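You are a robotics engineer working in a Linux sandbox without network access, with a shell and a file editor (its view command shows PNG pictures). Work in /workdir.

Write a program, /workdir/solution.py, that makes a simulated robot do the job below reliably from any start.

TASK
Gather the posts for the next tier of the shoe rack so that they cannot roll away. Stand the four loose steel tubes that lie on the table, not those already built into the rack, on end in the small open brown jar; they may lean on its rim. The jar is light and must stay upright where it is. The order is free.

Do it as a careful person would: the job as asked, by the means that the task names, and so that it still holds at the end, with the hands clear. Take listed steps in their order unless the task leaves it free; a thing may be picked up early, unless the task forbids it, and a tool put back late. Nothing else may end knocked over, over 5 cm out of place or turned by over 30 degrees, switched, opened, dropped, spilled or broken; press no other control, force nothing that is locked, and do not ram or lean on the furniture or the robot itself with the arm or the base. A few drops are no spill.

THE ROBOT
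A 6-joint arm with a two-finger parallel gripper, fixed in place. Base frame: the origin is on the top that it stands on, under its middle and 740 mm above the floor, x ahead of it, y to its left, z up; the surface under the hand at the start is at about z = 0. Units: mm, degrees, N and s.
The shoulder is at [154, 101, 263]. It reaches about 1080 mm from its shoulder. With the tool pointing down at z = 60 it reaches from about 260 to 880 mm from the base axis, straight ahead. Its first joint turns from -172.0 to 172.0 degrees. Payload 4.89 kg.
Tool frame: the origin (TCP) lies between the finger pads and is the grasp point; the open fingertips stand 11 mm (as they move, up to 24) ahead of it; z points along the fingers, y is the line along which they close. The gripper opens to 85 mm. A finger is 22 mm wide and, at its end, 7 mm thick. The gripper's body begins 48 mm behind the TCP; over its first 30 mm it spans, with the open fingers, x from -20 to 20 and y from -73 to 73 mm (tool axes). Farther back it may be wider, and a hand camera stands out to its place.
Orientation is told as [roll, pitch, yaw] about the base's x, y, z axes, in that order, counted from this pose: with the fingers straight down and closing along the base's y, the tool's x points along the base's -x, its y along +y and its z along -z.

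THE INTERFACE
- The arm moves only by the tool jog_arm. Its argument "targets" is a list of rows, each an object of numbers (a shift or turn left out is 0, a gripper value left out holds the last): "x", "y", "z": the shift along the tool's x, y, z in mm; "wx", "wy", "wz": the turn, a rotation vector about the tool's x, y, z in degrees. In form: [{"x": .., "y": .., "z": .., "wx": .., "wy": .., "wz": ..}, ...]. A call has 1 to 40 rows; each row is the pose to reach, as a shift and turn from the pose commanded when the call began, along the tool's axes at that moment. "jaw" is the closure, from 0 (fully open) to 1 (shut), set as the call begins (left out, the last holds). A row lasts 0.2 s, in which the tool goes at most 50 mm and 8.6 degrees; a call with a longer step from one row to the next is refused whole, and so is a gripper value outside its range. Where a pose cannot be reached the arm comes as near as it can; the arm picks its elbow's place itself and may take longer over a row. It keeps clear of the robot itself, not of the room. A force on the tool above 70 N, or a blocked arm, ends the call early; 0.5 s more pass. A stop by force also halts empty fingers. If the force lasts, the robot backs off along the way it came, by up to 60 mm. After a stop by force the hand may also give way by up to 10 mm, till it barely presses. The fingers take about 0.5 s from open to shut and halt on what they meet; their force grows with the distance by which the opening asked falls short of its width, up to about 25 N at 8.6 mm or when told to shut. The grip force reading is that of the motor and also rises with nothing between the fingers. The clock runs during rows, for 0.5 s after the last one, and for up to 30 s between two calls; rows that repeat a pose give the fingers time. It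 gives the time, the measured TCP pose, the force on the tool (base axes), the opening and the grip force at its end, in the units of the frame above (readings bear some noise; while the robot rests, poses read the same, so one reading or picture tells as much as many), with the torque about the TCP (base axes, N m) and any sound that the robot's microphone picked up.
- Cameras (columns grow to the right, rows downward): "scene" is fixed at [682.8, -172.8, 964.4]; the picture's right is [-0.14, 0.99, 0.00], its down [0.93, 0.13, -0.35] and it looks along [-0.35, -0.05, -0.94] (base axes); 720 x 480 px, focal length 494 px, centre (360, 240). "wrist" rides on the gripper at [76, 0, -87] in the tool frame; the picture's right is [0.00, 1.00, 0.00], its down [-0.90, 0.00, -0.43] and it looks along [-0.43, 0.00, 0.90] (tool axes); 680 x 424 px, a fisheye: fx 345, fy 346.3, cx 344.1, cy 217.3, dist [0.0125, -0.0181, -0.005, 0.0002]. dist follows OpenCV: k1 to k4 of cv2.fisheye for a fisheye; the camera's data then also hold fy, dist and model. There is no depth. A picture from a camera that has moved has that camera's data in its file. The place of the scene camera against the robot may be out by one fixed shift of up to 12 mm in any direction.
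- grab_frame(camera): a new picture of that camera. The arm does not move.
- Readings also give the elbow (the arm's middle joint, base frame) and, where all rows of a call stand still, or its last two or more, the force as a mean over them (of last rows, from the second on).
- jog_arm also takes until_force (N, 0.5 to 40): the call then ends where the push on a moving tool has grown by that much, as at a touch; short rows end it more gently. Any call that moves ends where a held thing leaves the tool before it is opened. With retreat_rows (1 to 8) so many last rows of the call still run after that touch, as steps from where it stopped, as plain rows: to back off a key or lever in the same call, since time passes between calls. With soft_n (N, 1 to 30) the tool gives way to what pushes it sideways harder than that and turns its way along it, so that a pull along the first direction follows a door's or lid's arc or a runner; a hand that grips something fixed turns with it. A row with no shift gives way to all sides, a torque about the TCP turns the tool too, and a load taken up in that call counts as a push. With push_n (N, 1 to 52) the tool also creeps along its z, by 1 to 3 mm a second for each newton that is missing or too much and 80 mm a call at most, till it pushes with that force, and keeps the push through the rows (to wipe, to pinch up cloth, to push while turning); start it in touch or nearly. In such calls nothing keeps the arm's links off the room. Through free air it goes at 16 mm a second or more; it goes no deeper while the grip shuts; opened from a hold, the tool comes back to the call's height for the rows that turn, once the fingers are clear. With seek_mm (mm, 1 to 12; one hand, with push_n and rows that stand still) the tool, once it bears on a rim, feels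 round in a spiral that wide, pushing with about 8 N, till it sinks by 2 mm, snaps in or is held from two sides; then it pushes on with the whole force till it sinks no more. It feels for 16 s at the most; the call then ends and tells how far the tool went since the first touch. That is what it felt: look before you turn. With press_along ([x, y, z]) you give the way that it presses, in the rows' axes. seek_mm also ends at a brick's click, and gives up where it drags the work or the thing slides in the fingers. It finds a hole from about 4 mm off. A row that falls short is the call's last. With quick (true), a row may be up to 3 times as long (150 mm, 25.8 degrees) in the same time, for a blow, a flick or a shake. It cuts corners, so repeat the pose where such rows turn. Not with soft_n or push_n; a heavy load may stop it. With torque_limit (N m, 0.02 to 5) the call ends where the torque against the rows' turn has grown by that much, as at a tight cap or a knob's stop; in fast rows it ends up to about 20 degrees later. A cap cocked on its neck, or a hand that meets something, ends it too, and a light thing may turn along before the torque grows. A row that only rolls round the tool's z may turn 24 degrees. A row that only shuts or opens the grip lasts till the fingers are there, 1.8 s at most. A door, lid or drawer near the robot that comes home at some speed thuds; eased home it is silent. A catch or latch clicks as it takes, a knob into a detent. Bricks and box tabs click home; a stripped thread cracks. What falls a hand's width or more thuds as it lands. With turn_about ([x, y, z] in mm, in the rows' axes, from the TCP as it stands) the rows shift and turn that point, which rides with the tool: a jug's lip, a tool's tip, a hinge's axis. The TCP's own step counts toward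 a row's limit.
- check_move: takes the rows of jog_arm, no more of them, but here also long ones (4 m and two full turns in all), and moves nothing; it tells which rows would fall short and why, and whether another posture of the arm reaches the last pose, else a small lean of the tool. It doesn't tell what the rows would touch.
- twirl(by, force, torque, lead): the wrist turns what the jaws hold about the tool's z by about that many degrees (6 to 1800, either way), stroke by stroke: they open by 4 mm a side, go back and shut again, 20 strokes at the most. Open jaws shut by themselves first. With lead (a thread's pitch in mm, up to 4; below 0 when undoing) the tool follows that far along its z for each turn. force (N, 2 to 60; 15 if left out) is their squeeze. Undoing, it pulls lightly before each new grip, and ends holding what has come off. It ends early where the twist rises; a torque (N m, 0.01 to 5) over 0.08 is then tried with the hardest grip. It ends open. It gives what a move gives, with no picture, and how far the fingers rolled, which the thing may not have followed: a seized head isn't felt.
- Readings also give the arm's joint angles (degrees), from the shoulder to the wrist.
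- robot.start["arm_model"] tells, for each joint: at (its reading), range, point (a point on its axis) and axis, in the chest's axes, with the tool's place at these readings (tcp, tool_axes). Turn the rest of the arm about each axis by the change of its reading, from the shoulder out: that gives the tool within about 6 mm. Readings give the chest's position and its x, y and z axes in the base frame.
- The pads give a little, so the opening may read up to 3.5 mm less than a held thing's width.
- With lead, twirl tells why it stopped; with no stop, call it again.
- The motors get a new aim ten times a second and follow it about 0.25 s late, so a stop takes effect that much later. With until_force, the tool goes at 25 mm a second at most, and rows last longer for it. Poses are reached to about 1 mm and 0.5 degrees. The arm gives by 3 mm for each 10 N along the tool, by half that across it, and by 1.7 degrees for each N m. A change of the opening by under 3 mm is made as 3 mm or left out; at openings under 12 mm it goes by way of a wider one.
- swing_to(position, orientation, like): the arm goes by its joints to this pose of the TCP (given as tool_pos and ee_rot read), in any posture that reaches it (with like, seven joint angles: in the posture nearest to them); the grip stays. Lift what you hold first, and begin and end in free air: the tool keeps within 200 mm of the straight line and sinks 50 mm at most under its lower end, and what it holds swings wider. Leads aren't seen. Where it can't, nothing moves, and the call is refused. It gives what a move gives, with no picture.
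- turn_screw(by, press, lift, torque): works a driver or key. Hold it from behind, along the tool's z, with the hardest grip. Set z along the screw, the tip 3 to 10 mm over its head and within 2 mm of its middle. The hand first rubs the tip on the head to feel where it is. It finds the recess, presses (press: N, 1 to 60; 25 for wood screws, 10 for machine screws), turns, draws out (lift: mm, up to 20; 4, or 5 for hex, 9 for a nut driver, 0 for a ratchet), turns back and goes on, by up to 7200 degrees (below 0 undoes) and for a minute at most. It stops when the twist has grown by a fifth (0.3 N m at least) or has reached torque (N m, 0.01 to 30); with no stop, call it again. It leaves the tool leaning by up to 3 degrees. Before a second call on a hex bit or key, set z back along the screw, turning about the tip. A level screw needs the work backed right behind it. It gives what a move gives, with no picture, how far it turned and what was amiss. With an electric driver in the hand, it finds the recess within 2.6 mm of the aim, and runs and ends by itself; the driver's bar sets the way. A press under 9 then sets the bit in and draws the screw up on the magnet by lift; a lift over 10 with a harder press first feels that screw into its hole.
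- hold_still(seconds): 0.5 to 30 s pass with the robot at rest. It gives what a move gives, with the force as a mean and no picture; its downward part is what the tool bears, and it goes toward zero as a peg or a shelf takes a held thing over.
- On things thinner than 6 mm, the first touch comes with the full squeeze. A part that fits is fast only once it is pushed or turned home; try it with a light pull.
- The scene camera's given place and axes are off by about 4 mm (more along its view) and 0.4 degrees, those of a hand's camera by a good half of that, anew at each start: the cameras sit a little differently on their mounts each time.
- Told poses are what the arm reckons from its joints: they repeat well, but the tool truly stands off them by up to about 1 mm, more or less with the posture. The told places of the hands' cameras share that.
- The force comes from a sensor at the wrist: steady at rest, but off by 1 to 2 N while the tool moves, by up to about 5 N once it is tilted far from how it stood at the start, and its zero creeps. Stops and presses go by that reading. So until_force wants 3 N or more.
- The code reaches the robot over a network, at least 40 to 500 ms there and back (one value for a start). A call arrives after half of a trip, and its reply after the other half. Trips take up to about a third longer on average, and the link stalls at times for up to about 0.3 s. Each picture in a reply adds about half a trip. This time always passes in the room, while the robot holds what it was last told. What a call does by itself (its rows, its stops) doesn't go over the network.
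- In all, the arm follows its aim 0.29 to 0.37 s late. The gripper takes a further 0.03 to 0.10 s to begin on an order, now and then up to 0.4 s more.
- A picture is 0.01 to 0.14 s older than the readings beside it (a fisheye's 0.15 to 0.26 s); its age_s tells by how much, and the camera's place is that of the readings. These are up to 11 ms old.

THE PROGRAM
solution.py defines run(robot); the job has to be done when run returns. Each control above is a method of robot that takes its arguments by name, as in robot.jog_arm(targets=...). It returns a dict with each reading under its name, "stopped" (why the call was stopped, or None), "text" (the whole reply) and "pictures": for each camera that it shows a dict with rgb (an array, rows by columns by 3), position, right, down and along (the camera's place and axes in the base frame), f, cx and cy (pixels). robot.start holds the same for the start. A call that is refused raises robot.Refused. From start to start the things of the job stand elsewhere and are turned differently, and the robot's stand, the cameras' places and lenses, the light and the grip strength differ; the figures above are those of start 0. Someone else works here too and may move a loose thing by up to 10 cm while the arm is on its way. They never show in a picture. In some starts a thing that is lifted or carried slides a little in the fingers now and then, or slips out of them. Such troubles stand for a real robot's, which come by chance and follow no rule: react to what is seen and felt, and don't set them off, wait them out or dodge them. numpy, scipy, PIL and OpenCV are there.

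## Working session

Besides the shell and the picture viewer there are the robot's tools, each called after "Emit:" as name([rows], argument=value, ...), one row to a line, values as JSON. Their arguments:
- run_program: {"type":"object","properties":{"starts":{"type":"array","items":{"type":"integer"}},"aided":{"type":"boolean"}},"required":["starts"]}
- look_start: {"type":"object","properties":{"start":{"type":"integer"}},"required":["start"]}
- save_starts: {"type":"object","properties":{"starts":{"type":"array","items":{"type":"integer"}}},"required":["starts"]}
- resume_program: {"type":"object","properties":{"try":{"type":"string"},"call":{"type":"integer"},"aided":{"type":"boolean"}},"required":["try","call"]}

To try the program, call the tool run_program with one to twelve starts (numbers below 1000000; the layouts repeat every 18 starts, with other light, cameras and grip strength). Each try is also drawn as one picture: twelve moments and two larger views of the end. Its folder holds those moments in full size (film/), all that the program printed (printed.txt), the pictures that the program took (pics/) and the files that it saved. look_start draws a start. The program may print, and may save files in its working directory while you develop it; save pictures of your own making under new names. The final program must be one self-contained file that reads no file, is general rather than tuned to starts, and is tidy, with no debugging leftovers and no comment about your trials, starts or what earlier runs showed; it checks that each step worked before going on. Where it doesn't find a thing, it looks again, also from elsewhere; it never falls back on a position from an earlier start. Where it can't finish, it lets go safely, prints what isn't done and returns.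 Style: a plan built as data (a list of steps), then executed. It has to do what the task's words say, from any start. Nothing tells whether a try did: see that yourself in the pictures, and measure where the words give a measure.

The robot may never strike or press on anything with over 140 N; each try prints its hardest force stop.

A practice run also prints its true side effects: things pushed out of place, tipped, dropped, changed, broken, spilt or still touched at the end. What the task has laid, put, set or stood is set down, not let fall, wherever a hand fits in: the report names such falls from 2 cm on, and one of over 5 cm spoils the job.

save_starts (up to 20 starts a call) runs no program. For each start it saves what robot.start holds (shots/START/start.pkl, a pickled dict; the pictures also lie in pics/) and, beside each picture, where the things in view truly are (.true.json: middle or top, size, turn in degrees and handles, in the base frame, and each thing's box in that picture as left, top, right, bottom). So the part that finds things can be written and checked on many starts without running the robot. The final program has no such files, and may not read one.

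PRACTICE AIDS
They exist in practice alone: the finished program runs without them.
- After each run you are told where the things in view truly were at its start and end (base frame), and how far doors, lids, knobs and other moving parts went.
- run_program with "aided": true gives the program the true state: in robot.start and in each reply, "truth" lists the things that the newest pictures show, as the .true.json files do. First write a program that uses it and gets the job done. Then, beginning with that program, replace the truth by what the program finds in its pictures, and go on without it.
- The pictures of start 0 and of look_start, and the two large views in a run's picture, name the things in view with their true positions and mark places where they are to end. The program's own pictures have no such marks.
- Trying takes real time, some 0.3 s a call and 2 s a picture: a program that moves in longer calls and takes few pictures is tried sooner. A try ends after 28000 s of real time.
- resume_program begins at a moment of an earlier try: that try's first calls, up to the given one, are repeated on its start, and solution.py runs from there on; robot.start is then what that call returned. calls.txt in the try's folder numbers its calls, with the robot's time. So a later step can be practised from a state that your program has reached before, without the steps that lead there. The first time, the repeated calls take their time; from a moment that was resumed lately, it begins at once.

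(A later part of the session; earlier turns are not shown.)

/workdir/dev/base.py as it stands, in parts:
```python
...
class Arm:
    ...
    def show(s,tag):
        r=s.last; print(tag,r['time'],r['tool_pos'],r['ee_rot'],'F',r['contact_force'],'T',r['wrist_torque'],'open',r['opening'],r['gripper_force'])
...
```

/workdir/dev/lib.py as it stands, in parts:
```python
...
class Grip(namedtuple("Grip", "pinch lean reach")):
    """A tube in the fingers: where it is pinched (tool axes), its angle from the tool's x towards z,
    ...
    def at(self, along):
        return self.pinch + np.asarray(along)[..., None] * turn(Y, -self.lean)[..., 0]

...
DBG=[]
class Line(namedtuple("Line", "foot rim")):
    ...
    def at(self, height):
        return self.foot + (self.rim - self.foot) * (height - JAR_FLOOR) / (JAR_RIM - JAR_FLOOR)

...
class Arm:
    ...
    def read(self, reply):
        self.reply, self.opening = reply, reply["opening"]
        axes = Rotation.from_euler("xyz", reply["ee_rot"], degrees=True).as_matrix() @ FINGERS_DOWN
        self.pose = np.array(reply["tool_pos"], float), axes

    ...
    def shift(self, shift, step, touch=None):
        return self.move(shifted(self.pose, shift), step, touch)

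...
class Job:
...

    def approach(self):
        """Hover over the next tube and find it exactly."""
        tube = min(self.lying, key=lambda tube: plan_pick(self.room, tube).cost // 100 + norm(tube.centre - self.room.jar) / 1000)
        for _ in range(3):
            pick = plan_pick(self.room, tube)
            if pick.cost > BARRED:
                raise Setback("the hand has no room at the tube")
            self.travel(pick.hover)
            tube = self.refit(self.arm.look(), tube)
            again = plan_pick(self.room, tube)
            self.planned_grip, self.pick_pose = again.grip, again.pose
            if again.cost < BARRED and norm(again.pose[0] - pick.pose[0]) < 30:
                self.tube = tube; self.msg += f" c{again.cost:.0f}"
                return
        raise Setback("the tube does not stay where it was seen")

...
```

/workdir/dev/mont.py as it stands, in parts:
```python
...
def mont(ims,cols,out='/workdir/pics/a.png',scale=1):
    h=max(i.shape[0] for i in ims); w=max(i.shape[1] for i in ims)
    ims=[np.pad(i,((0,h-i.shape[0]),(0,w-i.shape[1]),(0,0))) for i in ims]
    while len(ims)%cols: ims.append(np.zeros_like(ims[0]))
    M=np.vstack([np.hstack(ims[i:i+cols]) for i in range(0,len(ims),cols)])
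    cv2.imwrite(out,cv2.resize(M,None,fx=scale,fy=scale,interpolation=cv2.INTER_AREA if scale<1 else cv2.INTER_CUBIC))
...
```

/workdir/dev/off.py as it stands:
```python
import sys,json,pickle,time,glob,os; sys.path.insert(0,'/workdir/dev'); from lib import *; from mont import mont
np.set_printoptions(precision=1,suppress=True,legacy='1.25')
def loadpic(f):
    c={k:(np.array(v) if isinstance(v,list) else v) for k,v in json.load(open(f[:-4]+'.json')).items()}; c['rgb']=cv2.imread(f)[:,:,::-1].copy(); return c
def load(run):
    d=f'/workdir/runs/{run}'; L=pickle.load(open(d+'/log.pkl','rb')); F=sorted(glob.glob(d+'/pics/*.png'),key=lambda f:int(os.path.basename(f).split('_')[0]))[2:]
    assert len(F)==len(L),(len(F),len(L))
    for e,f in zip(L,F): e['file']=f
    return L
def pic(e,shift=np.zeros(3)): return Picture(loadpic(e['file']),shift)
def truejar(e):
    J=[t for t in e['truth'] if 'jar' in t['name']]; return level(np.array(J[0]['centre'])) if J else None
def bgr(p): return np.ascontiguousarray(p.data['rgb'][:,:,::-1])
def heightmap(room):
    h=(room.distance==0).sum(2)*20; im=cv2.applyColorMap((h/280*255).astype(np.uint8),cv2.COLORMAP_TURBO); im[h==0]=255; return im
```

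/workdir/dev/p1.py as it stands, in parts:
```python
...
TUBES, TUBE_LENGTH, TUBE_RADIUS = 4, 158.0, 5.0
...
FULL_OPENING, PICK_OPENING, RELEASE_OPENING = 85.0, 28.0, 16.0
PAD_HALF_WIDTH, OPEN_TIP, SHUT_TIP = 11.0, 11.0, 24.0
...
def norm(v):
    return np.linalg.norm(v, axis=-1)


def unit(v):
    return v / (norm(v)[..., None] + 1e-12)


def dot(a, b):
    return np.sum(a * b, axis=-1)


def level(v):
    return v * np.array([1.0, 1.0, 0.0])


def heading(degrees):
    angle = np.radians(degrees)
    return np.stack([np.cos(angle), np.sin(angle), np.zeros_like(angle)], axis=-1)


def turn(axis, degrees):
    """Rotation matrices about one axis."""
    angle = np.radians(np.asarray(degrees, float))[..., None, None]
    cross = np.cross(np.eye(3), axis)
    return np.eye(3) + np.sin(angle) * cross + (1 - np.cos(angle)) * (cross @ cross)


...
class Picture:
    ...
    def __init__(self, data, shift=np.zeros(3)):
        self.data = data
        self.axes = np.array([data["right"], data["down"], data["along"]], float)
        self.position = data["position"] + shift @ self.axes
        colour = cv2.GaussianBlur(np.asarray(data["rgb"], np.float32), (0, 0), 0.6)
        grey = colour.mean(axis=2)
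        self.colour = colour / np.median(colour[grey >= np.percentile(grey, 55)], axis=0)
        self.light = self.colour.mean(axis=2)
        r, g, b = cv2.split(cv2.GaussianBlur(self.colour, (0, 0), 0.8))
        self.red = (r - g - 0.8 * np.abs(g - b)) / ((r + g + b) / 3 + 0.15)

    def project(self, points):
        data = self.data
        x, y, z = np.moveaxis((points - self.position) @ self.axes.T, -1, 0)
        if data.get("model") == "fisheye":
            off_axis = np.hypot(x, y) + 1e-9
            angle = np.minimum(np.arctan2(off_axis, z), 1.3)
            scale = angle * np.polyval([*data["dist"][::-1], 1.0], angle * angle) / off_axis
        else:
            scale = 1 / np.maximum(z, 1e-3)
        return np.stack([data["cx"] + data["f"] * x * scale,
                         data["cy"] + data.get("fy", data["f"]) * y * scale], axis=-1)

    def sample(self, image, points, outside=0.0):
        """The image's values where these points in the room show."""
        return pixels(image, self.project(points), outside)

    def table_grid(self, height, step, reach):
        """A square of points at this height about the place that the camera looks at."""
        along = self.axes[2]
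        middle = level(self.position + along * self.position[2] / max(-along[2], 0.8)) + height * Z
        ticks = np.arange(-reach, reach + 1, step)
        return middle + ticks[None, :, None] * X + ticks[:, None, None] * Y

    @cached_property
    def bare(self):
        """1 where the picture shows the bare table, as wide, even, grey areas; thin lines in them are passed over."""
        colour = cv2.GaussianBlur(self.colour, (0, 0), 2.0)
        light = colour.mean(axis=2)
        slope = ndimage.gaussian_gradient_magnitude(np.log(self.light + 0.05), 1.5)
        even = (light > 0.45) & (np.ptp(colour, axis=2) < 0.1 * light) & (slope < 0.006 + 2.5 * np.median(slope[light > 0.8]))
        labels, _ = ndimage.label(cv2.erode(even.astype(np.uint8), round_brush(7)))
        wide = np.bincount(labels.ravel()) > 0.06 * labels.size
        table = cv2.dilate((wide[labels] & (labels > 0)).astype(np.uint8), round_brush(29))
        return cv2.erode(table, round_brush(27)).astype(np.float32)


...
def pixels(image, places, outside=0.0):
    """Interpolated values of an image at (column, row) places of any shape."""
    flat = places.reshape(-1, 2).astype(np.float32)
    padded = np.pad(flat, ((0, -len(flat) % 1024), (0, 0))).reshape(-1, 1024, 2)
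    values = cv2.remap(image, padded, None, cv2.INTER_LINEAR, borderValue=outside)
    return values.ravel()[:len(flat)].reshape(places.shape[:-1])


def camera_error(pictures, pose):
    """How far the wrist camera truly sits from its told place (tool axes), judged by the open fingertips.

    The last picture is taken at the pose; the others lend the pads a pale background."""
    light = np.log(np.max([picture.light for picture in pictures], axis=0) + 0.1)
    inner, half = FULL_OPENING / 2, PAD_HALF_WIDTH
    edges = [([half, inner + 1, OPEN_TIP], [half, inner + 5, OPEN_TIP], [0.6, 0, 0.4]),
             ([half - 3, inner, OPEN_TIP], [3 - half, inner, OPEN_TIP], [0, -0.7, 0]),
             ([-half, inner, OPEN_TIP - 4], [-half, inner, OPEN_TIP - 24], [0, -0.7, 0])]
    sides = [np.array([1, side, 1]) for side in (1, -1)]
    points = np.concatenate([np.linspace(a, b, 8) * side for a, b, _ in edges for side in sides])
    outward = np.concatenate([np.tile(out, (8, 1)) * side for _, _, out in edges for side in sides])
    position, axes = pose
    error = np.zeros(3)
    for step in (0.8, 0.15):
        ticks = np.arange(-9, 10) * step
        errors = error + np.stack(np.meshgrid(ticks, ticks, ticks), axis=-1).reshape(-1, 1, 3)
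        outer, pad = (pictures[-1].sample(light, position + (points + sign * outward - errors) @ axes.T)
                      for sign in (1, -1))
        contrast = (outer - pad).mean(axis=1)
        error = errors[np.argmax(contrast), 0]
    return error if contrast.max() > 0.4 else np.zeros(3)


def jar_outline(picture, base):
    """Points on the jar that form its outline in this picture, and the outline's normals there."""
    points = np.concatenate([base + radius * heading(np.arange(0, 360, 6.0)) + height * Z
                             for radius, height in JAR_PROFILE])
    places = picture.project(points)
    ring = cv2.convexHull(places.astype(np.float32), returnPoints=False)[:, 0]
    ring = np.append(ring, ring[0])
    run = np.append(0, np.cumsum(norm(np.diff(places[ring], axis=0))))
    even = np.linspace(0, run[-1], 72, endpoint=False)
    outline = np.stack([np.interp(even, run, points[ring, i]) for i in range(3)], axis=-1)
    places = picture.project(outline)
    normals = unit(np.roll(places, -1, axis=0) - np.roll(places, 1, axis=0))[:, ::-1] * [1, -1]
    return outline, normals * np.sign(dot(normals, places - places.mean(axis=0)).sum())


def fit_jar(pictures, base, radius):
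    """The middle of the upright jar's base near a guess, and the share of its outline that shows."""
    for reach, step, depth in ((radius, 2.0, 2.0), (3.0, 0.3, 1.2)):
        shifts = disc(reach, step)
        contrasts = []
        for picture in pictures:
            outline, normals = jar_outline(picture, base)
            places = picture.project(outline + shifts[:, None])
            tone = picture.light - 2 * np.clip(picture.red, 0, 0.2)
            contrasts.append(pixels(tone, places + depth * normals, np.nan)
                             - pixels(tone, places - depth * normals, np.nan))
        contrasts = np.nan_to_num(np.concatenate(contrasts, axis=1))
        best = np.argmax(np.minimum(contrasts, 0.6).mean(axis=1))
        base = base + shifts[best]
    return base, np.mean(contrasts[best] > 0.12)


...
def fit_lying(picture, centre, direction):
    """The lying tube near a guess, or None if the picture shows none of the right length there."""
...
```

Emit:
run_program(starts=[23,27,6,11,12,14,17,8], aided=true)

```text
start 23: the program ran to its end; ended at 369 s after 178 calls; force stops 0; side effects: none; picture: runs/010_start23/film.png
truly, at the start (base frame, mm): loose steel tube middle [501.0, 21.0, 5.0], turned -45.0 degrees; brown jar middle [462.0, -165.0, 40.0], turned 7.0 degrees; loose steel tube middle [544.0, -22.0, 5.0], turned -45.0 degrees; loose steel tube middle [586.0, -64.0, 5.0], turned -45.0 degrees; loose steel tube middle [516.0, -262.0, 5.0], turned -45.0 degrees; flask cup middle [759.0, -394.0, 232.0], turned -25.0 degrees; vacuum flask middle [759.0, -394.0, 118.0], turned -25.0 degrees; mate cup middle [690.0, -324.0, 49.0], turned -45.0 degrees; phone middle [648.0, -157.0, 50.0], turned -84.0 degrees
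truly, at the end (base frame, mm): loose steel tube middle [457.0, -164.0, 81.0], turned -38.0 degrees; brown jar middle [462.0, -165.0, 40.0], turned 6.0 degrees; loose steel tube middle [470.0, -177.0, 83.0], turned -49.0 degrees; loose steel tube middle [451.0, -173.0, 79.0], turned 168.0 degrees; loose steel tube middle [460.0, -179.0, 82.0], turned -52.0 degrees; phone middle [648.0, -157.0, 50.0], turned -84.0 degrees; mate cup middle [690.0, -324.0, 49.0], turned -45.0 degrees; flat side panel middle [386.0, 60.0, 0.0], its own corners [[270.0, 25.0, 0.0], [348.0, -55.0, 0.0], [502.0, 94.0, 0.0], [424.0, 175.0, 0.0]], 100% lying open; carton lid middle [757.0, -145.0, 55.0], turned to -0.0 degrees (shut 0.0, open 170.0); flat side panel middle [435.0, 97.0, 1.0], its own corners [[317.0, 68.0, 1.0], [391.0, -16.0, 1.0], [552.0, 126.0, 0.0], [478.0, 210.0, 0.0]], 100% lying open; green carton middle [757.0, -145.0, 27.0], turned -84.0 degrees; vacuum flask middle [759.0, -394.0, 118.0], turned -25.0 degrees
truly, parts that move: carton lid turns from 0 (shut) to 170 (open) degrees: -0 at the start, -0 to -0 on the way, -0 at the end; drill chuck turns from 0 (shut) to 360 (open) degrees: -0 at the start, -0 to -0 on the way, -0 at the end; clutch ring turns from -80 (shut) to 80 (open) degrees: -0 at the start, -0 to -0 on the way, -0 at the end; gear switch slides from 0 (shut) to 10 (open) mm: 0 at the start, 0 to 0 on the way, 0 at the end
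0: c4 touch-1.0/2N g35/116 o10 look[-1,-1,-0] gauge[-1,-1,0](35.1) above[-1,-1,-1] floor[-1,-1,0] z4.8 jar[0. 0.]t0 (2,171)
1: c21 touch-1.0/-1N g45/131 o10 look[0,-0,-1] gauge[0,0,0](45.2) above[1,-0,-1] floor[0,-0,-1] z4.8 jar[0. 0.]t0 (5,24) (14,24)
2: c6 touch-1.0/2N g25/110 o10 look[-1,-1,0] gauge[-0,-1,-0](25.3) above[-0,-0,-0] floor[-0,-1,-0] z4.7 jar[0. 0.]t0 (5,22) (9,22) (2,172)
3: c98 touch-1.0/2N g45/118 o10 look[-0,-0,-0] gauge[0,-0,-1](45.5) above[-0,-0,-0] floor[-0,-0,-0] z4.4 jar[0. 0.]t0 (5,22) (7,162) (2,172) (7,162)

start 27: the program ran to its end; ended at 390 s after 175 calls; force stops 0; side effects: none; picture: runs/010_start27/film.png
truly, at the start (base frame, mm): loose steel tube middle [156.0, 678.0, 5.0], turned 45.0 degrees; brown jar middle [311.0, 317.0, 40.0], turned 142.0 degrees; loose steel tube middle [199.0, 720.0, 5.0], turned 45.0 degrees; loose steel tube middle [241.0, 763.0, 5.0], turned 45.0 degrees; loose steel tube middle [439.0, 692.0, 5.0], turned 45.0 degrees; rack shelf middle [-185.0, 502.0, 110.0], turned -29.0 degrees; inner tier steel tube middle [-49.0, 329.0, 211.0], turned -29.0 degrees; panel sleeve middle [-51.0, 325.0, 211.0], turned -29.0 degrees; rack shelf middle [-143.0, 789.0, 23.0], turned 45.0 degrees; flat side panel middle [80.0, 612.0, 1.0], its own corners [[109.0, 494.0, 1.0], [193.0, 568.0, 1.0], [51.0, 729.0, 0.0], [-33.0, 655.0, 0.0]], 100% lying open; inner tier side panel middle [-51.0, 325.0, 110.0], its own corners [[-78.0, 276.0, 18.0], [-24.0, 374.0, 18.0], [-24.0, 374.0, 202.0], [-78.0, 276.0, 202.0]], 5% lying open; rack shelf middle [-268.0, 351.0, 110.0], turned -29.0 degrees; flat side panel middle [118.0, 563.0, 0.0], its own corners [[152.0, 447.0, 0.0], [232.0, 524.0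, 0.0], [83.0, 679.0, 0.0], [3.0, 601.0, 0.0]], 100% lying open; inner tier side panel middle [-406.0, 520.0, 110.0], its own corners [[-379.0, 570.0, 18.0], [-433.0, 471.0, 18.0], [-433.0, 471.0, 202.0], [-379.0, 570.0, 202.0]], 5% lying open; panel sleeve middle [-51.0, 325.0, 8.0], turned -29.0 degrees; panel sleeve middle [-406.0, 520.0, 8.0], turned -29.0 degrees
truly, at the end (base frame, mm): loose steel tube middle [320.0, 306.0, 83.0], turned 21.0 degrees; brown jar middle [311.0, 317.0, 40.0], turned 142.0 degrees; loose steel tube middle [326.0, 314.0, 82.0], turned 15.0 degrees; loose steel tube middle [308.0, 312.0, 82.0], turned 40.0 degrees; loose steel tube middle [309.0, 302.0, 82.0], turned 55.0 degrees; inner tier steel tube middle [-49.0, 329.0, 211.0], turned -29.0 degrees; panel sleeve middle [-51.0, 325.0, 211.0], turned -29.0 degrees; flat side panel middle [118.0, 563.0, 0.0], its own corners [[152.0, 447.0, 0.0], [232.0, 524.0, 0.0], [83.0, 679.0, 0.0], [3.0, 601.0, 0.0]], 100% lying open; inner tier side panel middle [-51.0, 325.0, 110.0], its own corners [[-78.0, 276.0, 18.0], [-24.0, 374.0, 18.0], [-24.0, 374.0, 202.0], [-78.0, 276.0, 202.0]], 5% lying open; flat side panel middle [80.0, 612.0, 1.0], its own corners [[109.0, 494.0, 1.0], [193.0, 568.0, 1.0], [51.0, 729.0, 0.0], [-33.0, 655.0, 0.0]], 100% lying open; inner tier steel tube middle [-49.0, 329.0, 8.0], turned -29.0 degrees; panel sleeve middle [-51.0, 325.0, 8.0], turned -29.0 degrees
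truly, parts that move: carton lid turns from 0 (shut) to 170 (open) degrees: -0 at the start, -0 to -0 on the way, -0 at the end
0: c55 touch-0.8/3N g45/131 o10 look[0,-8,-0] gauge[0,-8,-0](45.4) above[1,-7,0] floor[0,-8,-0] z4.8 jar[0. 0.]t0 (3,170)
1: c8 touch-1.0/3N g35/116 o10 look[-0,0,-1] gauge[-0,-0,-0](34.6) above[-1,-0,0] floor[-0,0,0] z5.0 jar[0. 0.]t0 (2,170) (5,166)
2: c0 touch-0.9/2N g45/118 o10 look[0,1,-0] gauge[-0,1,0](45.5) above[1,1,-0] floor[0,1,-0] z5.2 jar[0. 0.]t0 (2,170) (5,166) (4,169)
3: c22 touch-1.1/2N g45/131 o10 look[1,9,-0] gauge[0,9,-0](45.1) above[-0,9,0] floor[0,9,-1] z4.6 jar[0. 0.]t0 (2,170) (5,167) (5,169) (7,167)

start 6: the program ran to its end; ended at 397 s after 182 calls; force stops 0; side effects: none; picture: runs/010_start6/film.png
truly, at the start (base frame, mm): loose steel tube middle [510.0, -369.0, 5.0], turned 180.0 degrees; brown jar middle [530.0, 49.0, 40.0], turned 139.0 degrees; loose steel tube middle [450.0, -369.0, 5.0], turned 180.0 degrees; loose steel tube middle [390.0, -369.0, 5.0], turned 180.0 degrees; loose steel tube middle [300.0, -179.0, 5.0], turned 180.0 degrees; flask cup middle [35.0, -258.0, 232.0], turned -160.0 degrees; vacuum flask middle [35.0, -258.0, 118.0], turned -160.0 degrees; mate cup middle [133.0, -258.0, 49.0], turned 180.0 degrees
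truly, at the end (base frame, mm): loose steel tube middle [535.0, 62.0, 82.0], turned -158.0 degrees; brown jar middle [530.0, 49.0, 40.0], turned 139.0 degrees; loose steel tube middle [518.0, 56.0, 82.0], turned 169.0 degrees; loose steel tube middle [532.0, 53.0, 82.0], turned -169.0 degrees; loose steel tube middle [525.0, 63.0, 82.0], turned -13.0 degrees; flat side panel middle [619.0, -315.0, 0.0], its own corners [[677.0, -208.0, 0.0], [565.0, -207.0, 0.0], [561.0, -421.0, 0.0], [673.0, -423.0, 0.0]], 100% lying open
truly, parts that move: carton lid turns from 0 (shut) to 170 (open) degrees: -0 at the start, -0 to -0 on the way, -0 at the end
0: c51 touch-0.6/2N g25/110 o10 look[1,0,0] gauge[1,1,0](27.9) above[1,-0,0] floor[1,0,0] z4.9 jar[0. 0.]t0 (2,11)
1: c96 touch-0.3/1N g45/118 o10 look[-1,-0,1] gauge[-1,-0,1](48.5) gauge[-1,0,1](49.3) above[-2,0,1] floor[-1,0,1] z4.8 jar[0. 0.]t0 (2,11) (5,168)
2: c0 touch-0.5/1N g45/118 o10 look[-1,-1,-1] gauge[0,-0,-1](44.5) above[-0,-1,-1] floor[-0,0,-1] z4.8 jar[0. 0.]t0 (3,12) (6,168) (4,169)
3: c9 touch-0.2/0N g45/131 o10 look[-0,3,-1] gauge[-0,2,-1](45.1) above[0,3,-1] floor[0,4,-0] z5.2 jar[0. 0.]t0 (3,12) (6,168) (4,169) (7,167)

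start 11: the program ran to its end; ended at 426 s after 177 calls; force stops 0; side effects: none; picture: runs/010_start11/film.png
truly, at the start (base frame, mm): loose steel tube middle [390.0, 319.0, 5.0], turned 0.0 degrees; brown jar middle [542.0, 123.0, 40.0], turned 158.0 degrees; loose steel tube middle [450.0, 319.0, 5.0], turned 0.0 degrees; loose steel tube middle [510.0, 319.0, 5.0], turned 0.0 degrees; loose steel tube middle [600.0, 129.0, 5.0], turned 0.0 degrees; flask cup middle [865.0, 208.0, 232.0], turned 20.0 degrees
truly, at the end (base frame, mm): loose steel tube middle [541.0, 119.0, 82.0], turned -167.0 degrees; brown jar middle [542.0, 123.0, 40.0], turned 158.0 degrees; loose steel tube middle [553.0, 115.0, 82.0], turned -8.0 degrees; loose steel tube middle [535.0, 111.0, 82.0], turned 36.0 degrees; loose steel tube middle [544.0, 109.0, 82.0], turned 7.0 degrees; phone middle [620.0, 297.0, 50.0], turned -40.0 degrees; mate cup middle [767.0, 208.0, 49.0], turned 0.0 degrees; flask cup middle [865.0, 208.0, 232.0], turned 20.0 degrees; vacuum flask middle [865.0, 208.0, 118.0], turned 20.0 degrees; carton lid middle [688.0, 383.0, 55.0], turned to -0.0 degrees (shut 0.0, open 170.0); flat side panel middle [281.0, 265.0, 0.0], its own corners [[223.0, 158.0, 0.0], [335.0, 157.0, 0.0], [339.0, 371.0, 0.0], [227.0, 373.0, 0.0]], 100% lying open; green carton middle [688.0, 383.0, 27.0], turned -39.0 degrees; flat side panel middle [289.0, 326.0, 1.0], its own corners [[227.0, 222.0, 1.0], [338.0, 215.0, 1.0], [351.0, 430.0, 0.0], [240.0, 437.0, 0.0]], 100% lying open
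truly, parts that move: carton lid turns from 0 (shut) to 170 (open) degrees: -0 at the start, -0 to -0 on the way, -0 at the end; drill chuck turns from 0 (shut) to 360 (open) degrees: -0 at the start, -0 to -0 on the way, -0 at the end
0: c5 touch-0.8/1N g45/118 o10 look[-1,-1,-1] gauge[-1,-1,0](45.9) above[-1,-0,-1] floor[-1,-0,-0] z5.2 jar[0. 0.]t0 (2,168)
1: c3 touch-0.6/1N g35/116 o10 look[-0,0,-0] gauge[-0,1,-1](34.5) above[-0,0,-1] floor[-0,1,-1] z4.7 jar[0. 0.]t0 (2,168) (4,168)
2: c0 touch-0.3/1N g45/118 o10 look[-1,-0,-1] gauge[-1,-0,-1](45.0) above[-1,0,-1] floor[-1,-0,-1] z5.3 jar[0. 0.]t0 (2,168) (4,168) (5,167)
3: c89 touch-1.6/1N g35/116 o10 look[1,6,1] gauge[0,5,0](35.5) above[0,5,1] floor[1,6,0] z5.2 jar[0. 0.]t0 (2,167) (4,168) (5,167) (7,13)

start 12: the program ran to its end; ended at 455 s after 179 calls; force stops 0; side effects: none; picture: runs/010_start12/film.png
truly, at the start (base frame, mm): loose steel tube middle [537.0, -15.0, 5.0], turned -45.0 degrees; brown jar middle [383.0, -211.0, 40.0], turned 58.0 degrees; loose steel tube middle [579.0, -57.0, 5.0], turned -45.0 degrees; loose steel tube middle [622.0, -100.0, 5.0], turned -45.0 degrees; loose steel tube middle [551.0, -298.0, 5.0], turned -45.0 degrees; flask cup middle [794.0, -429.0, 232.0], turned -25.0 degrees; mate cup middle [725.0, -360.0, 49.0], turned -45.0 degrees; phone middle [684.0, -193.0, 50.0], turned -85.0 degrees; vacuum flask middle [794.0, -429.0, 118.0], turned -25.0 degrees; carton lid middle [793.0, -180.0, 55.0], turned to -0.0 degrees (shut 0.0, open 170.0); green carton middle [793.0, -180.0, 27.0], turned -84.0 degrees
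truly, at the end (base frame, mm): loose steel tube middle [380.0, -224.0, 83.0], turned 101.0 degrees; brown jar middle [384.0, -210.0, 40.0], turned 58.0 degrees; loose steel tube middle [370.0, -208.0, 82.0], turned -20.0 degrees; loose steel tube middle [384.0, -213.0, 82.0], turned 127.0 degrees; loose steel tube middle [372.0, -218.0, 83.0], turned -56.0 degrees; flat side panel middle [421.0, 24.0, 0.0], its own corners [[305.0, -10.0, 0.0], [383.0, -91.0, 0.0], [538.0, 58.0, 0.0], [460.0, 139.0, 0.0]], 100% lying open; phone middle [684.0, -193.0, 50.0], turned -85.0 degrees; flat side panel middle [470.0, 62.0, 1.0], its own corners [[353.0, 32.0, 1.0], [427.0, -52.0, 1.0], [588.0, 91.0, 0.0], [514.0, 175.0, 0.0]], 100% lying open; mate cup middle [725.0, -360.0, 49.0], turned -45.0 degrees
truly, parts that move: carton lid turns from 0 (shut) to 170 (open) degrees: -0 at the start, -0 to -0 on the way, -0 at the end; drill chuck turns from 0 (shut) to 360 (open) degrees: -0 at the start, -0 to -0 on the way, -0 at the end
0: c5 touch-0.8/2N g35/116 o10 look[1,0,-0] gauge[0,-1,-0](35.0) above[0,0,-1] floor[0,-0,-1] z4.7 jar[0. 0.]t0 (1,171)
1: c77 touch-0.9/1N g35/116 o10 look[1,5,0] gauge[1,5,-1](34.2) above[2,5,0] floor[1,5,-0] z4.7 jar[1. 1.]t0 (2,171) (5,10)
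2: c2 touch-0.8/1N g35/116 o10 look[-0,1,0] gauge[0,0,0](35.5) above[0,1,-0] floor[-0,1,0] z4.3 jar[0. 0.]t0 (3,171) (5,10) (4,168)
3: c23 touch-0.6/0N g45/131 o10 look[1,-0,-1] gauge[1,0,-0](45.1) above[1,-0,-1] floor[0,-0,0] z4.4 jar[0. 0.]t0 (2,170) (5,10) (4,167) (6,12)

start 14: the program ran to its end; ended at 381 s after 177 calls; force stops 0; side effects: none; picture: runs/010_start14/film.png
truly, at the start (base frame, mm): loose steel tube middle [156.0, 678.0, 5.0], turned 45.0 degrees; brown jar middle [298.0, 360.0, 40.0], turned 56.0 degrees; loose steel tube middle [199.0, 720.0, 5.0], turned 45.0 degrees; loose steel tube middle [241.0, 763.0, 5.0], turned 45.0 degrees; loose steel tube middle [439.0, 692.0, 5.0], turned 45.0 degrees; inner tier steel tube middle [-49.0, 329.0, 211.0], turned -29.0 degrees; panel sleeve middle [-51.0, 325.0, 211.0], turned -29.0 degrees; inner tier side panel middle [-51.0, 325.0, 110.0], its own corners [[-78.0, 276.0, 18.0], [-24.0, 374.0, 18.0], [-24.0, 374.0, 202.0], [-78.0, 276.0, 202.0]], 5% lying open; rack shelf middle [-185.0, 502.0, 110.0], turned -29.0 degrees; flat side panel middle [118.0, 563.0, 0.0], its own corners [[152.0, 447.0, 0.0], [232.0, 524.0, 0.0], [83.0, 679.0, 0.0], [3.0, 601.0, 0.0]], 100% lying open; flat side panel middle [80.0, 612.0, 1.0], its own corners [[109.0, 494.0, 1.0], [193.0, 568.0, 1.0], [51.0, 729.0, 0.0], [-33.0, 655.0, 0.0]], 100% lying open; middle tier steel tube middle [-132.0, 178.0, 211.0], turned -29.0 degrees; panel sleeve middle [-134.0, 175.0, 211.0], turned -29.0 degrees; panel sleeve middle [-51.0, 325.0, 8.0], turned -29.0 degrees; rack shelf middle [-268.0, 351.0, 110.0], turned -29.0 degrees; middle tier side panel middle [-134.0, 175.0, 110.0], its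 own corners [[-161.0, 126.0, 18.0], [-107.0, 224.0, 18.0], [-107.0, 224.0, 202.0], [-161.0, 126.0, 202.0]], 6% lying open
truly, at the end (base frame, mm): loose steel tube middle [304.0, 347.0, 82.0], turned 27.0 degrees; brown jar middle [298.0, 360.0, 40.0], turned 56.0 degrees; loose steel tube middle [294.0, 346.0, 83.0], turned 58.0 degrees; loose steel tube middle [301.0, 358.0, 82.0], turned 38.0 degrees; loose steel tube middle [311.0, 354.0, 82.0], turned 18.0 degrees; flat side panel middle [118.0, 563.0, 0.0], its own corners [[152.0, 447.0, 0.0], [232.0, 524.0, 0.0], [83.0, 679.0, 0.0], [3.0, 601.0, 0.0]], 100% lying open; inner tier steel tube middle [-49.0, 329.0, 211.0], turned -29.0 degrees; panel sleeve middle [-51.0, 325.0, 211.0], turned -29.0 degrees; inner tier side panel middle [-51.0, 325.0, 110.0], its own corners [[-78.0, 276.0, 18.0], [-24.0, 374.0, 18.0], [-24.0, 374.0, 202.0], [-78.0, 276.0, 202.0]], 5% lying open; flat side panel middle [80.0, 612.0, 1.0], its own corners [[109.0, 494.0, 1.0], [193.0, 568.0, 1.0], [51.0, 729.0, 0.0], [-33.0, 655.0, 0.0]], 100% lying open; panel sleeve middle [-51.0, 325.0, 8.0], turned -29.0 degrees
truly, parts that move: carton lid turns from 0 (shut) to 170 (open) degrees: -0 at the start, -0 to -0 on the way, -0 at the end
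0: c56 touch-0.5/1N g45/131 o10 look[1,-8,-0] gauge[1,-8,1](46.2) above[1,-8,1] floor[0,-9,0] z4.5 jar[0. 0.]t0 (2,168)
1: c8 touch-0.5/0N g35/116 o10 look[-0,1,0] gauge[0,0,0](35.5) above[0,1,0] floor[0,1,0] z4.7 jar[0. 0.]t0 (3,168) (6,169)
2: c0 touch-0.6/1N g45/118 o10 look[1,-0,0] gauge[1,-0,0](44.7) above[1,0,0] floor[1,-0,0] z4.7 jar[0. 0.]t0 (3,168) (6,169) (3,170)
3: c14 touch-0.4/1N g45/131 o10 look[0,4,-0] gauge[1,4,0](45.3) above[1,4,0] floor[1,4,0] z4.3 jar[0. 0.]t0 (3,168) (7,166) (3,170) (7,167)

start 17: the program ran to its end; ended at 389 s after 180 calls; force stops 0; side effects: none; picture: runs/010_start17/film.png
truly, at the start (base frame, mm): loose steel tube middle [501.0, 21.0, 5.0], turned -45.0 degrees; brown jar middle [286.0, -439.0, 40.0], turned -174.0 degrees; loose steel tube middle [544.0, -22.0, 5.0], turned -45.0 degrees; loose steel tube middle [586.0, -64.0, 5.0], turned -45.0 degrees; loose steel tube middle [515.0, -262.0, 5.0], turned -45.0 degrees; flask cup middle [759.0, -394.0, 232.0], turned -25.0 degrees; mate cup middle [689.0, -325.0, 49.0], turned -45.0 degrees; phone middle [648.0, -157.0, 50.0], turned -85.0 degrees; vacuum flask middle [759.0, -394.0, 118.0], turned -25.0 degrees
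truly, at the end (base frame, mm): loose steel tube middle [284.0, -441.0, 81.0], turned -69.0 degrees; brown jar middle [286.0, -439.0, 40.0], turned -174.0 degrees; loose steel tube middle [275.0, -431.0, 83.0], turned -52.0 degrees; loose steel tube middle [278.0, -449.0, 79.0], turned -82.0 degrees; loose steel tube middle [272.0, -440.0, 82.0], turned -85.0 degrees; mate cup middle [689.0, -325.0, 49.0], turned -45.0 degrees
truly, parts that move: carton lid turns from 0 (shut) to 170 (open) degrees: -0 at the start, -0 to -0 on the way, -0 at the end; drill chuck turns from 0 (shut) to 360 (open) degrees: -0 at the start, -0 to -0 on the way, -0 at the end
0: c4 touch-0.9/-1N g35/116 o10 look[1,-0,-0] gauge[0,-0,0](35.8) above[0,-0,-0] floor[0,-1,-0] z4.9 jar[0. 0.]t0 (1,169)
1: c3 touch-0.4/-1N g45/131 o10 look[-0,1,1] gauge[-0,1,0](45.5) above[0,0,0] floor[-1,1,-1] z4.3 jar[0. 0.]t0 (3,169) (7,167)
2: c1 touch-0.7/-1N g45/118 o10 look[0,0,-0] gauge[0,-0,0](44.8) above[-0,1,-0] floor[-0,-0,-0] z4.8 jar[0. 0.]t0 (3,169) (7,167) (3,170)
3: c98 touch-0.6/-1N g45/118 o10 look[-0,-1,2] gauge[-0,-1,1](47.9) above[-1,-0,1] floor[-1,-0,2] z4.3 jar[0. 0.]t0 (3,167) (8,157) (3,170) (8,162)

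start 8: the program ran to its end; ended at 393 s after 173 calls; force stops 0; side effects: none; picture: runs/010_start8/film.png
truly, at the start (base frame, mm): loose steel tube middle [501.0, 21.0, 5.0], turned -45.0 degrees; brown jar middle [437.0, -383.0, 40.0], turned -14.0 degrees; loose steel tube middle [544.0, -22.0, 5.0], turned -45.0 degrees; loose steel tube middle [586.0, -64.0, 5.0], turned -45.0 degrees; loose steel tube middle [516.0, -262.0, 5.0], turned -45.0 degrees; phone middle [648.0, -157.0, 50.0], turned -84.0 degrees; flat side panel middle [386.0, 60.0, 0.0], its own corners [[270.0, 25.0, 0.0], [348.0, -55.0, 0.0], [502.0, 94.0, 0.0], [424.0, 175.0, 0.0]], 100% lying open; carton lid middle [757.0, -145.0, 55.0], turned to -0.0 degrees (shut 0.0, open 170.0); flat side panel middle [435.0, 97.0, 1.0], its own corners [[317.0, 68.0, 1.0], [391.0, -16.0, 1.0], [552.0, 126.0, 0.0], [478.0, 210.0, 0.0]], 100% lying open; flask cup middle [759.0, -394.0, 232.0], turned -25.0 degrees; mate cup middle [690.0, -324.0, 49.0], turned -45.0 degrees; green carton middle [757.0, -145.0, 27.0], turned -84.0 degrees
truly, at the end (base frame, mm): loose steel tube middle [446.0, -393.0, 80.0], turned -38.0 degrees; brown jar middle [437.0, -383.0, 40.0], turned -14.0 degrees; loose steel tube middle [423.0, -383.0, 83.0], turned -6.0 degrees; loose steel tube middle [436.0, -397.0, 82.0], turned -62.0 degrees; loose steel tube middle [427.0, -393.0, 83.0], turned 145.0 degrees; mate cup middle [690.0, -324.0, 49.0], turned -45.0 degrees; flask cup middle [759.0, -394.0, 232.0], turned -25.0 degrees; vacuum flask middle [759.0, -394.0, 118.0], turned -25.0 degrees; phone middle [648.0, -157.0, 50.0], turned -84.0 degrees; carton lid middle [757.0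, -145.0, 55.0], turned to -0.0 degrees (shut 0.0, open 170.0); pen middle [820.0, -466.0, 5.0], turned 15.0 degrees; green carton middle [757.0, -145.0, 27.0], turned -84.0 degrees; black case middle [856.0, -297.0, 28.0], turned -84.0 degrees
truly, parts that move: carton lid turns from 0 (shut) to 170 (open) degrees: -0 at the start, -0 to -0 on the way, -0 at the end; drill chuck turns from 0 (shut) to 360 (open) degrees: -0 at the start, -0 to -0 on the way, -0 at the end
0: c32 touch-1.1/1N g25/110 o10 look[1,-5,0] gauge[1,-5,0](25.7) above[2,-6,0] floor[1,-5,0] z4.7 jar[0. 0.]t0 (2,12)
1: c1 touch-0.9/1N g45/118 o10 look[0,-0,2] gauge[-0,0,1](46.6) above[-0,-0,1] floor[-0,-0,1] z4.9 jar[0. 0.]t0 (3,12) (6,167)
2: c0 touch-0.8/0N g45/118 o10 look[0,-1,-0] gauge[0,-1,0](44.7) above[-0,-1,-1] floor[-1,-1,-1] z3.7 jar[0. 0.]t0 (3,10) (6,166) (2,172)
3: c98 touch-0.8/0N g45/118 o10 look[0,1,1] gauge[1,0,0](44.8) above[0,1,0] floor[0,1,0] z4.2 jar[0. 0.]t0 (3,10) (5,159) (2,172) (11,159)
```

```bash
cd /workdir/dev; cat > t9.py <<'EOF'
from off import *
from scipy.optimize import minimize
RUNS=['009_start0','009_start9']+[os.path.basename(d) for d in sorted(glob.glob('/workdir/runs/010_*'))]
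def edge_offsets(p,pts,nrm,tone,reach=4):
    ts=np.arange(-reach,reach+.01,.25); pl=p.project(pts)
    prof=pixels(tone,pl[:,None]+ts[:,None]*nrm[:,None],np.nan); g=np.gradient(prof,axis=1); g=np.nan_to_num(g)
    k=g.argmax(1); w=np.maximum(g-.5*g.max(1,keepdims=True),0); return (w*ts).sum(1)/(w.sum(1)+1e-9), g.max(1)*4
out={}
for run in RUNS:
    L=load(run); E=[e for e in L if e['n']==0 and e['step'] in('survey','carry','gauge','inspect','approach') and truejar(e) is not None]
    P=[pic(e) for e in E]; J=truejar(E[0]); x=np.zeros(7)  # shift(3) rot(3) bias
    base=[(p.position.copy(),p.axes.copy()) for p in P]
    def setx(x):
        for p,(a,b) in zip(P,base): p.position=a+x[:3]@b; p.axes=Rotation.from_rotvec(x[3:6],degrees=True).as_matrix()@b
    for it,reach in enumerate((8,6,4,3,3)):
        A=[];B=[];W=[]
        for p in P:
            setx(x); o,n=jar_outline(p,J); d,w=edge_offsets(p,o,n,p.light,reach); p0=p.project(o); cols=[]
            for k in range(6):
                y=x.copy(); y[k]+=.1; setx(y); cols.append(dot(p.project(o)-p0,n)/.1)
            sc=345/norm(p.position-J-40*Z); cols.append(np.full(len(d),sc)); d=d-x[6]*sc
            A.append(np.array(cols).T);B.append(d);W.append((w>.08)/(1+(d/(reach/4))**2))
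        A,B,W=map(np.concatenate,(A,B,W)); pr=np.diag([.1,.1,.1,20,20,20,.1])
        x+=np.linalg.solve((A.T*W)@A+pr,(A.T*W)@B-pr@x)
    S=[e for e in L if e['step']=='survey']; PS=[pic(e) for e in S]; err=camera_error(PS,S[-1]['pose']); ec=PS[-1].axes@S[-1]['pose'][1]@err
    print(run,len(P),x[:3],x[3:6].round(2).tolist(),x[6].round(2),'fingers',ec,'diff',ec-x[:3]); out[run]=x
pickle.dump(out,open('camtruth.pkl','wb'))
EOF
python t9.py
```

```text
009_start0 17 [1.2 0.7 1.9] [-0.22, -0.22, -0.09] -0.63 fingers [ 1.7 -0.7  2.7] diff [ 0.5 -1.5  0.8]
009_start9 16 [0.6 0.5 4.3] [-0.14, -0.43, 0.22] -0.81 fingers [ 1.7 -0.2  5.4] diff [ 1.2 -0.8  1.1]
010_start11 17 [-0.2  1.9 -1.6] [-0.03, -0.22, -0.16] -0.69 fingers [ 1.3 -0.4  0.8] diff [ 1.5 -2.3  2.4]
010_start12 17 [ 3.5  0.8 -2.1] [-0.1, 0.22, 0.3] -0.57 fingers [ 0.5 -1.7 -1.5] diff [-3.  -2.5  0.6]
010_start14 17 [-0.4  0.4 -0.6] [0.32, -0.08, -0.32] -0.69 fingers [-0.1 -0.3 -2.1] diff [ 0.2 -0.7 -1.5]
010_start17 17 [ 0.9 -0.7 -0.7] [0.17, -0.4, -0.01] -0.9 fingers [ 2.4 -2.2  0.6] diff [ 1.5 -1.6  1.3]
010_start23 18 [ 1.1  1.8 -4.1] [0.18, 0.31, 0.15] -0.62 fingers [-1.2  0.6 -2.7] diff [-2.3 -1.2  1.5]
010_start27 16 [-0.3  1.1  0.9] [0.03, -0.25, -0.09] -0.98 fingers [0.5 1.9 1.1] diff [0.8 0.8 0.2]
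010_start6 16 [ 2.6  7.  -2.2] [-0.45, -0.04, 0.11] -0.66 fingers [ 2.1  4.  -1.4] diff [-0.5 -3.1  0.7]
010_start8 16 [-3.2  1.2 -8.1] [0.07, -0.26, -0.16] -0.59 fingers [-2.3 -0.4 -7.9] diff [ 1.  -1.7  0.2]
```

```bash
cd /workdir/dev; cat >> off.py <<'EOF'
RUNS=['009_start0','009_start9']+[os.path.basename(d) for d in sorted(glob.glob('/workdir/runs/010_*'))]
def calib(L):
    S=[e for e in L if e['step']=='survey']; PS=[pic(e) for e in S]; return PS[-1].axes@S[-1]['pose'][1]@camera_error(PS,S[-1]['pose'])
EOF
cat > t10.py <<'EOF'
from off import *
ims=[]
for run in RUNS:
    L=load(run); sh=calib(L)
    for e in [e for e in L if e['step']=='gauge'][:3]:
        p=pic(e,sh); g=Grip(*e['grip']); P,R=e['pose']; im=bgr(p); parts=[]
        for a in (g.reach,g.reach-158):
            c=p.project(P+R@g.at(a)); parts.append(cv2.resize(cv2.getRectSubPix(im,(50,70),tuple(map(float,c))),None,fx=2,fy=2,interpolation=cv2.INTER_CUBIC))
        x=np.vstack(parts); cv2.putText(x,f'{g.lean:.0f}/{158-g.reach:.0f}',(2,14),0,.45,(0,255,255)); ims.append(x)
mont(ims,15)
EOF
python t10.py
```

```text
(no output)
```

View /workdir/pics/a.png

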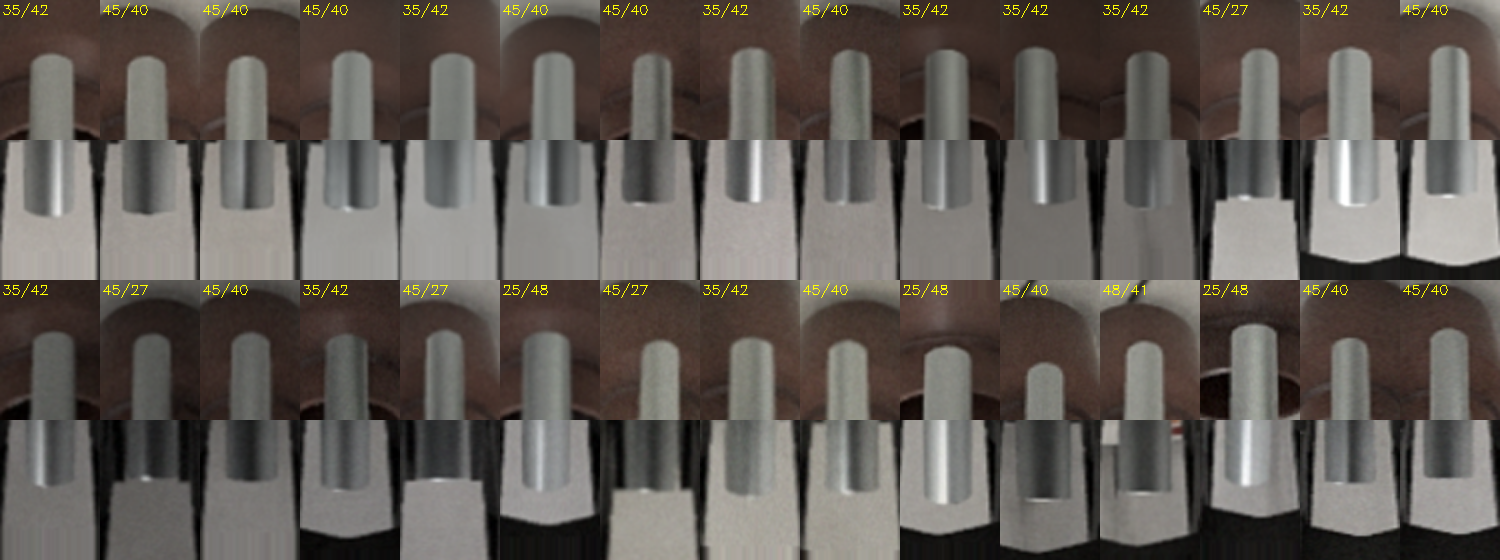

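```bash
cd /workdir/dev; python - <<'EOF'
s=open('p1.py').read()
a=s.index('def camera_error'); b=s.index('def jar_outline')
s=s[:a]+'''def camera_error(pictures, pose):
    """How far the wrist camera truly sits from its told place (its own axes), judged by the open fingertips.

    The last picture is taken at the pose; the others lend the pads a pale background."""
    light = np.log(np.max([picture.light for picture in pictures], axis=0) + 0.1)
    inner, outer, half, tip = FULL_OPENING / 2 + PAD_INSET, FULL_OPENING / 2 + PAD_OUT, PAD_HALF_WIDTH - PAD_INSET, OPEN_TIP - TIP_INSET
    edges = [([half, inner + 1.5, tip], [half, outer - 1.5, tip], [0, 0, 0.7]),
             ([half, outer, tip - 3], [half, outer, tip - 9], [0, 0.6, 0]),
             ([half - 3, inner, tip], [3 - half, inner, tip], [0, -0.7, 0]),
             ([-half, inner, tip - 4], [-half, inner, tip - 24], [0, -0.7, 0])]
    sides = [np.array([1, side, 1]) for side in (1, -1)]
    position, axes = pose
    points = position + np.concatenate([np.linspace(a, b, 8) * side for a, b, _ in edges for side in sides]) @ axes.T
    outward = np.concatenate([np.tile(out, (8, 1)) * side for _, _, out in edges for side in sides]) @ axes.T
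    error, picture = np.zeros(3), pictures[-1]
    for step in (0.7, 0.12):
        ticks = np.arange(-12, 13) * step
        errors = error + np.stack(np.meshgrid(ticks, ticks, 1.7 * ticks), axis=-1).reshape(-1, 1, 3)
        beside, pad = (picture.sample(light, points + sign * outward - errors @ picture.axes) for sign in (1, -1))
        contrast = (beside - pad).mean(axis=1)
        error = errors[np.argmax(contrast), 0]
    CON[0]=contrast.max()
    return error if contrast.max() > 0.3 else np.zeros(3)
CON=[0]; PAD_INSET=0; PAD_OUT=7.5; TIP_INSET=0

'''+s[b:]
s=s.replace('''        self.red = (r - g''','''        self.red = (r - g''').replace('''    def project(self, points):''','''    @cached_property
    def unlike_jar(self):
        return self.light - 2 * np.clip(self.red, 0, 0.2)

    def project(self, points):''').replace('''            tone = picture.light - 2 * np.clip(picture.red, 0, 0.2)
            contrasts.append(pixels(tone, places + depth * normals, np.nan)
                             - pixels(tone, places - depth * normals, np.nan))
''','''            contrasts.append(pixels(picture.unlike_jar, places + depth * normals, np.nan)
                             - pixels(picture.unlike_jar, places - depth * normals, np.nan))
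''')
open('p1.py','w').write(s)
EOF
cat > p2b.py <<'EOF'


def measure_grip(picture, pose, grip):
    """The grip as the picture shows it, by the tube's foot against the jar and its stub against the room,
    and how far aside the tube seems to be; None if its foot does not show."""
    position, axes = pose
    arc = np.radians(np.linspace(-50, 50, 9))[:, None]

    def edge(image, leans, along, aside, depth):
        """The step in tone across the near half of a circle round the tube."""
        ways = turn(Y, -leans)[..., None, :, :]
        points = grip.pinch + (along[..., None, None] * ways[..., 0] + (aside + TUBE_RADIUS * np.sin(arc)) * Y
                               - TUBE_RADIUS * np.cos(arc) * ways[..., 2])
        before, beyond = (picture.sample(image, position + (points + sign * depth * ways[..., 0]) @ axes.T, np.nan)
                          for sign in (-1, 1))
        return np.nan_to_num(before - beyond)

    leans, reaches = grip.lean + np.arange(-18, 18.1, 0.15)[:, None], grip.reach + np.arange(-20, 25.1, 0.5)
    leans, reaches = np.broadcast_arrays(leans, reaches)
    foot = edge(picture.unlike_jar, leans, reaches, 0.0, 1.2).mean(axis=-1)
    stub = np.minimum(np.abs(edge(np.log(picture.light + 0.1), leans, reaches - TUBE_LENGTH, 0.0, 0.7)), 0.3).mean(axis=-1)
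    best = np.unravel_index(np.argmax(foot / foot.max() + 2 * stub - np.abs(reaches - grip.reach) / 150), foot.shape)
    grip = Grip(grip.pinch, leans[best], reaches[best])
    asides = np.arange(-4, 4.01, 0.1)
    points = grip.at(grip.reach - np.arange(3, 12.0))[:, None] + asides[:, None] * Y
    flanks = sum(sign * picture.sample(picture.unlike_jar, position + (points + side * (TUBE_RADIUS - sign * 0.7) * Y) @ axes.T)
                 for side in (1, -1) for sign in (1, -1)).mean(axis=0)
    DBG[:]=[foot[best],stub[best],flanks.max()]
    return (grip, asides[np.argmax(flanks)]) if foot[best] > 0.1 and flanks.max() > 0.15 else None
EOF
cat p1.py p2.py p2b.py p3.py > lib.py
sed -i 's/return PS\[-1\].axes@S\[-1\]\[.pose.\]\[1\]@camera_error/return camera_error/' off.py
cat > t11.py <<'EOF'
from off import *
import lib
if len(sys.argv)>1: lib.PAD_INSET,lib.PAD_OUT,lib.TIP_INSET=map(float,sys.argv[1:4])
A=[];H=[];cam=pickle.load(open('camtruth.pkl','rb'))
for run in RUNS:
    L=load(run); sh=calib(L); line=f'{run} {sh} c{CON[0]:.2f} d{sh-cam[run][:3]}'
    for i,e in enumerate(L):
        if e['step']=='gauge' and L[i+1]['step']!='gauge':
            p=pic(e,sh); g=Grip(*e['grip']); P,R=e['pose']; g2,y=measure_grip(p,e['pose'],g); gt=Grip(*L[i+1]['grip'])
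            p.position=p.position-y*R[:,1]; j,shown=fit_jar([p],e['jar'],8.); f=unit(level(R[:,2])); M=np.array([f,np.cross(Z,f),Z])
            te=M@R@(g2.at(g2.reach)-gt.at(gt.reach)); je=M@(j-truejar(e)); A.append([g2.lean-gt.lean,g2.reach-gt.reach,y,*te[[0,2]],*je[:2],je[0]-te[0],shown,*DBG])
        if e['step']=='approach':
            p=pic(e,sh); P,R=e['pose']; u=unit(level(R[:,2])); t=min([t for t in e['truth'] if 'loose' in t['name']],key=lambda t:norm(level(t['centre']-P-60*u))); c=np.array(t['centre']); d=heading(t['yaw']+90); d*=np.sign(d@u)
            f=fit_lying(p,c+[3,-2,0],d)
            if f is None: line+=' NONE'
            else: H.append([(f.centre-c)@d,(f.centre-c)@np.cross(Z,d),np.degrees(np.cross(d,f.direction)[2]),f.score])
    print(line)
np.set_printoptions(precision=2,linewidth=150)
print('lean reach y tipf tipz jarf jary rel shown foot stub flank')
for X_ in (A,H):
    for f in (np.mean,np.std,np.min,np.max): print(f(X_,axis=0))
EOF
python t11.py
```

```text
009_start0 [ 1.6 -1.1  2.6] c0.58 d[ 0.4 -1.9  0.7]
009_start9 [ 1.7 -0.5  5.2] c0.50 d[ 1.2 -1.   0.8] NONE
010_start11 [ 1.4 -0.6  0. ] c0.58 d[ 1.6 -2.5  1.6]
010_start12 [ 0.6 -1.6 -1.6] c0.67 d[-2.9 -2.4  0.5] NONE
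010_start14 [-0.5  1.4 -1.8] c0.49 d[-0.1  1.  -1.2]
010_start17 [ 2.4 -2.5 -0.2] c0.66 d[ 1.5 -1.8  0.5]
010_start23 [-0.9  0.7 -2.6] c0.65 d[-2.  -1.1  1.6] NONE
010_start27 [0.5 1.8 1. ] c0.47 d[0.8 0.7 0.1]Traceback (most recent call last):
  File "/workdir/dev/t11.py", line 9, in <module>
    p=pic(e,sh); g=Grip(*e['grip']); P,R=e['pose']; g2,y=measure_grip(p,e['pose'],g); gt=Grip(*L[i+1]['grip'])
                                                    ^^^^
TypeError: cannot unpack non-iterable NoneType object
```

```bash
cd /workdir/dev; python - <<'EOF'
s=open('t11.py').read()
s=s.replace("g2,y=measure_grip(p,e['pose'],g); gt","m=measure_grip(p,e['pose'],g)\n            if m is None: line+=f' NOGRIP{np.array(DBG)*10}'; BAD.append(bgr(p)); continue\n            g2,y=m; gt").replace("A=[];","BAD=[];A=[];").replace("line+=' NONE'","line+=' NONE'; BAD.append(bgr(p))")
s+="if BAD: mont(BAD[:6],2)\n"
open('t11.py','w').write(s)
EOF
python t11.py | tail -12
```

```text
010_start27 [0.5 1.8 1. ] c0.47 d[0.8 0.7 0.1]
010_start6 [ 2.   2.3 -1. ] c0.59 d[-0.6 -4.7  1.2] NONE NOGRIP[1.2 3.  0.2]
010_start8 [-2.6 -0.1 -8. ] c0.63 d[ 0.7 -1.4  0.2]
lean reach y tipf tipz jarf jary rel shown foot stub flank
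[-1.81 -1.04 -0.27 -3.22  1.56 -2.56  0.21  0.65  0.64  0.51  0.23  1.12]
[3.3  5.35 1.22 5.5  6.33 2.39 1.34 5.67 0.18 0.12 0.06 0.11]
[-13.3  -14.35  -3.4  -23.41  -3.51  -8.82  -3.62  -6.9    0.28   0.24   0.08   0.83]
[ 1.    3.31  2.7   1.96 17.53  1.19  3.6  16.84  0.88  0.82  0.3   1.45]
[2.09 1.02 0.08 1.  ]
[1.46 0.93 0.22 0.  ]
[-1.46 -1.04 -0.33  1.  ]
[5.21 2.5  0.55 1.  ]
```

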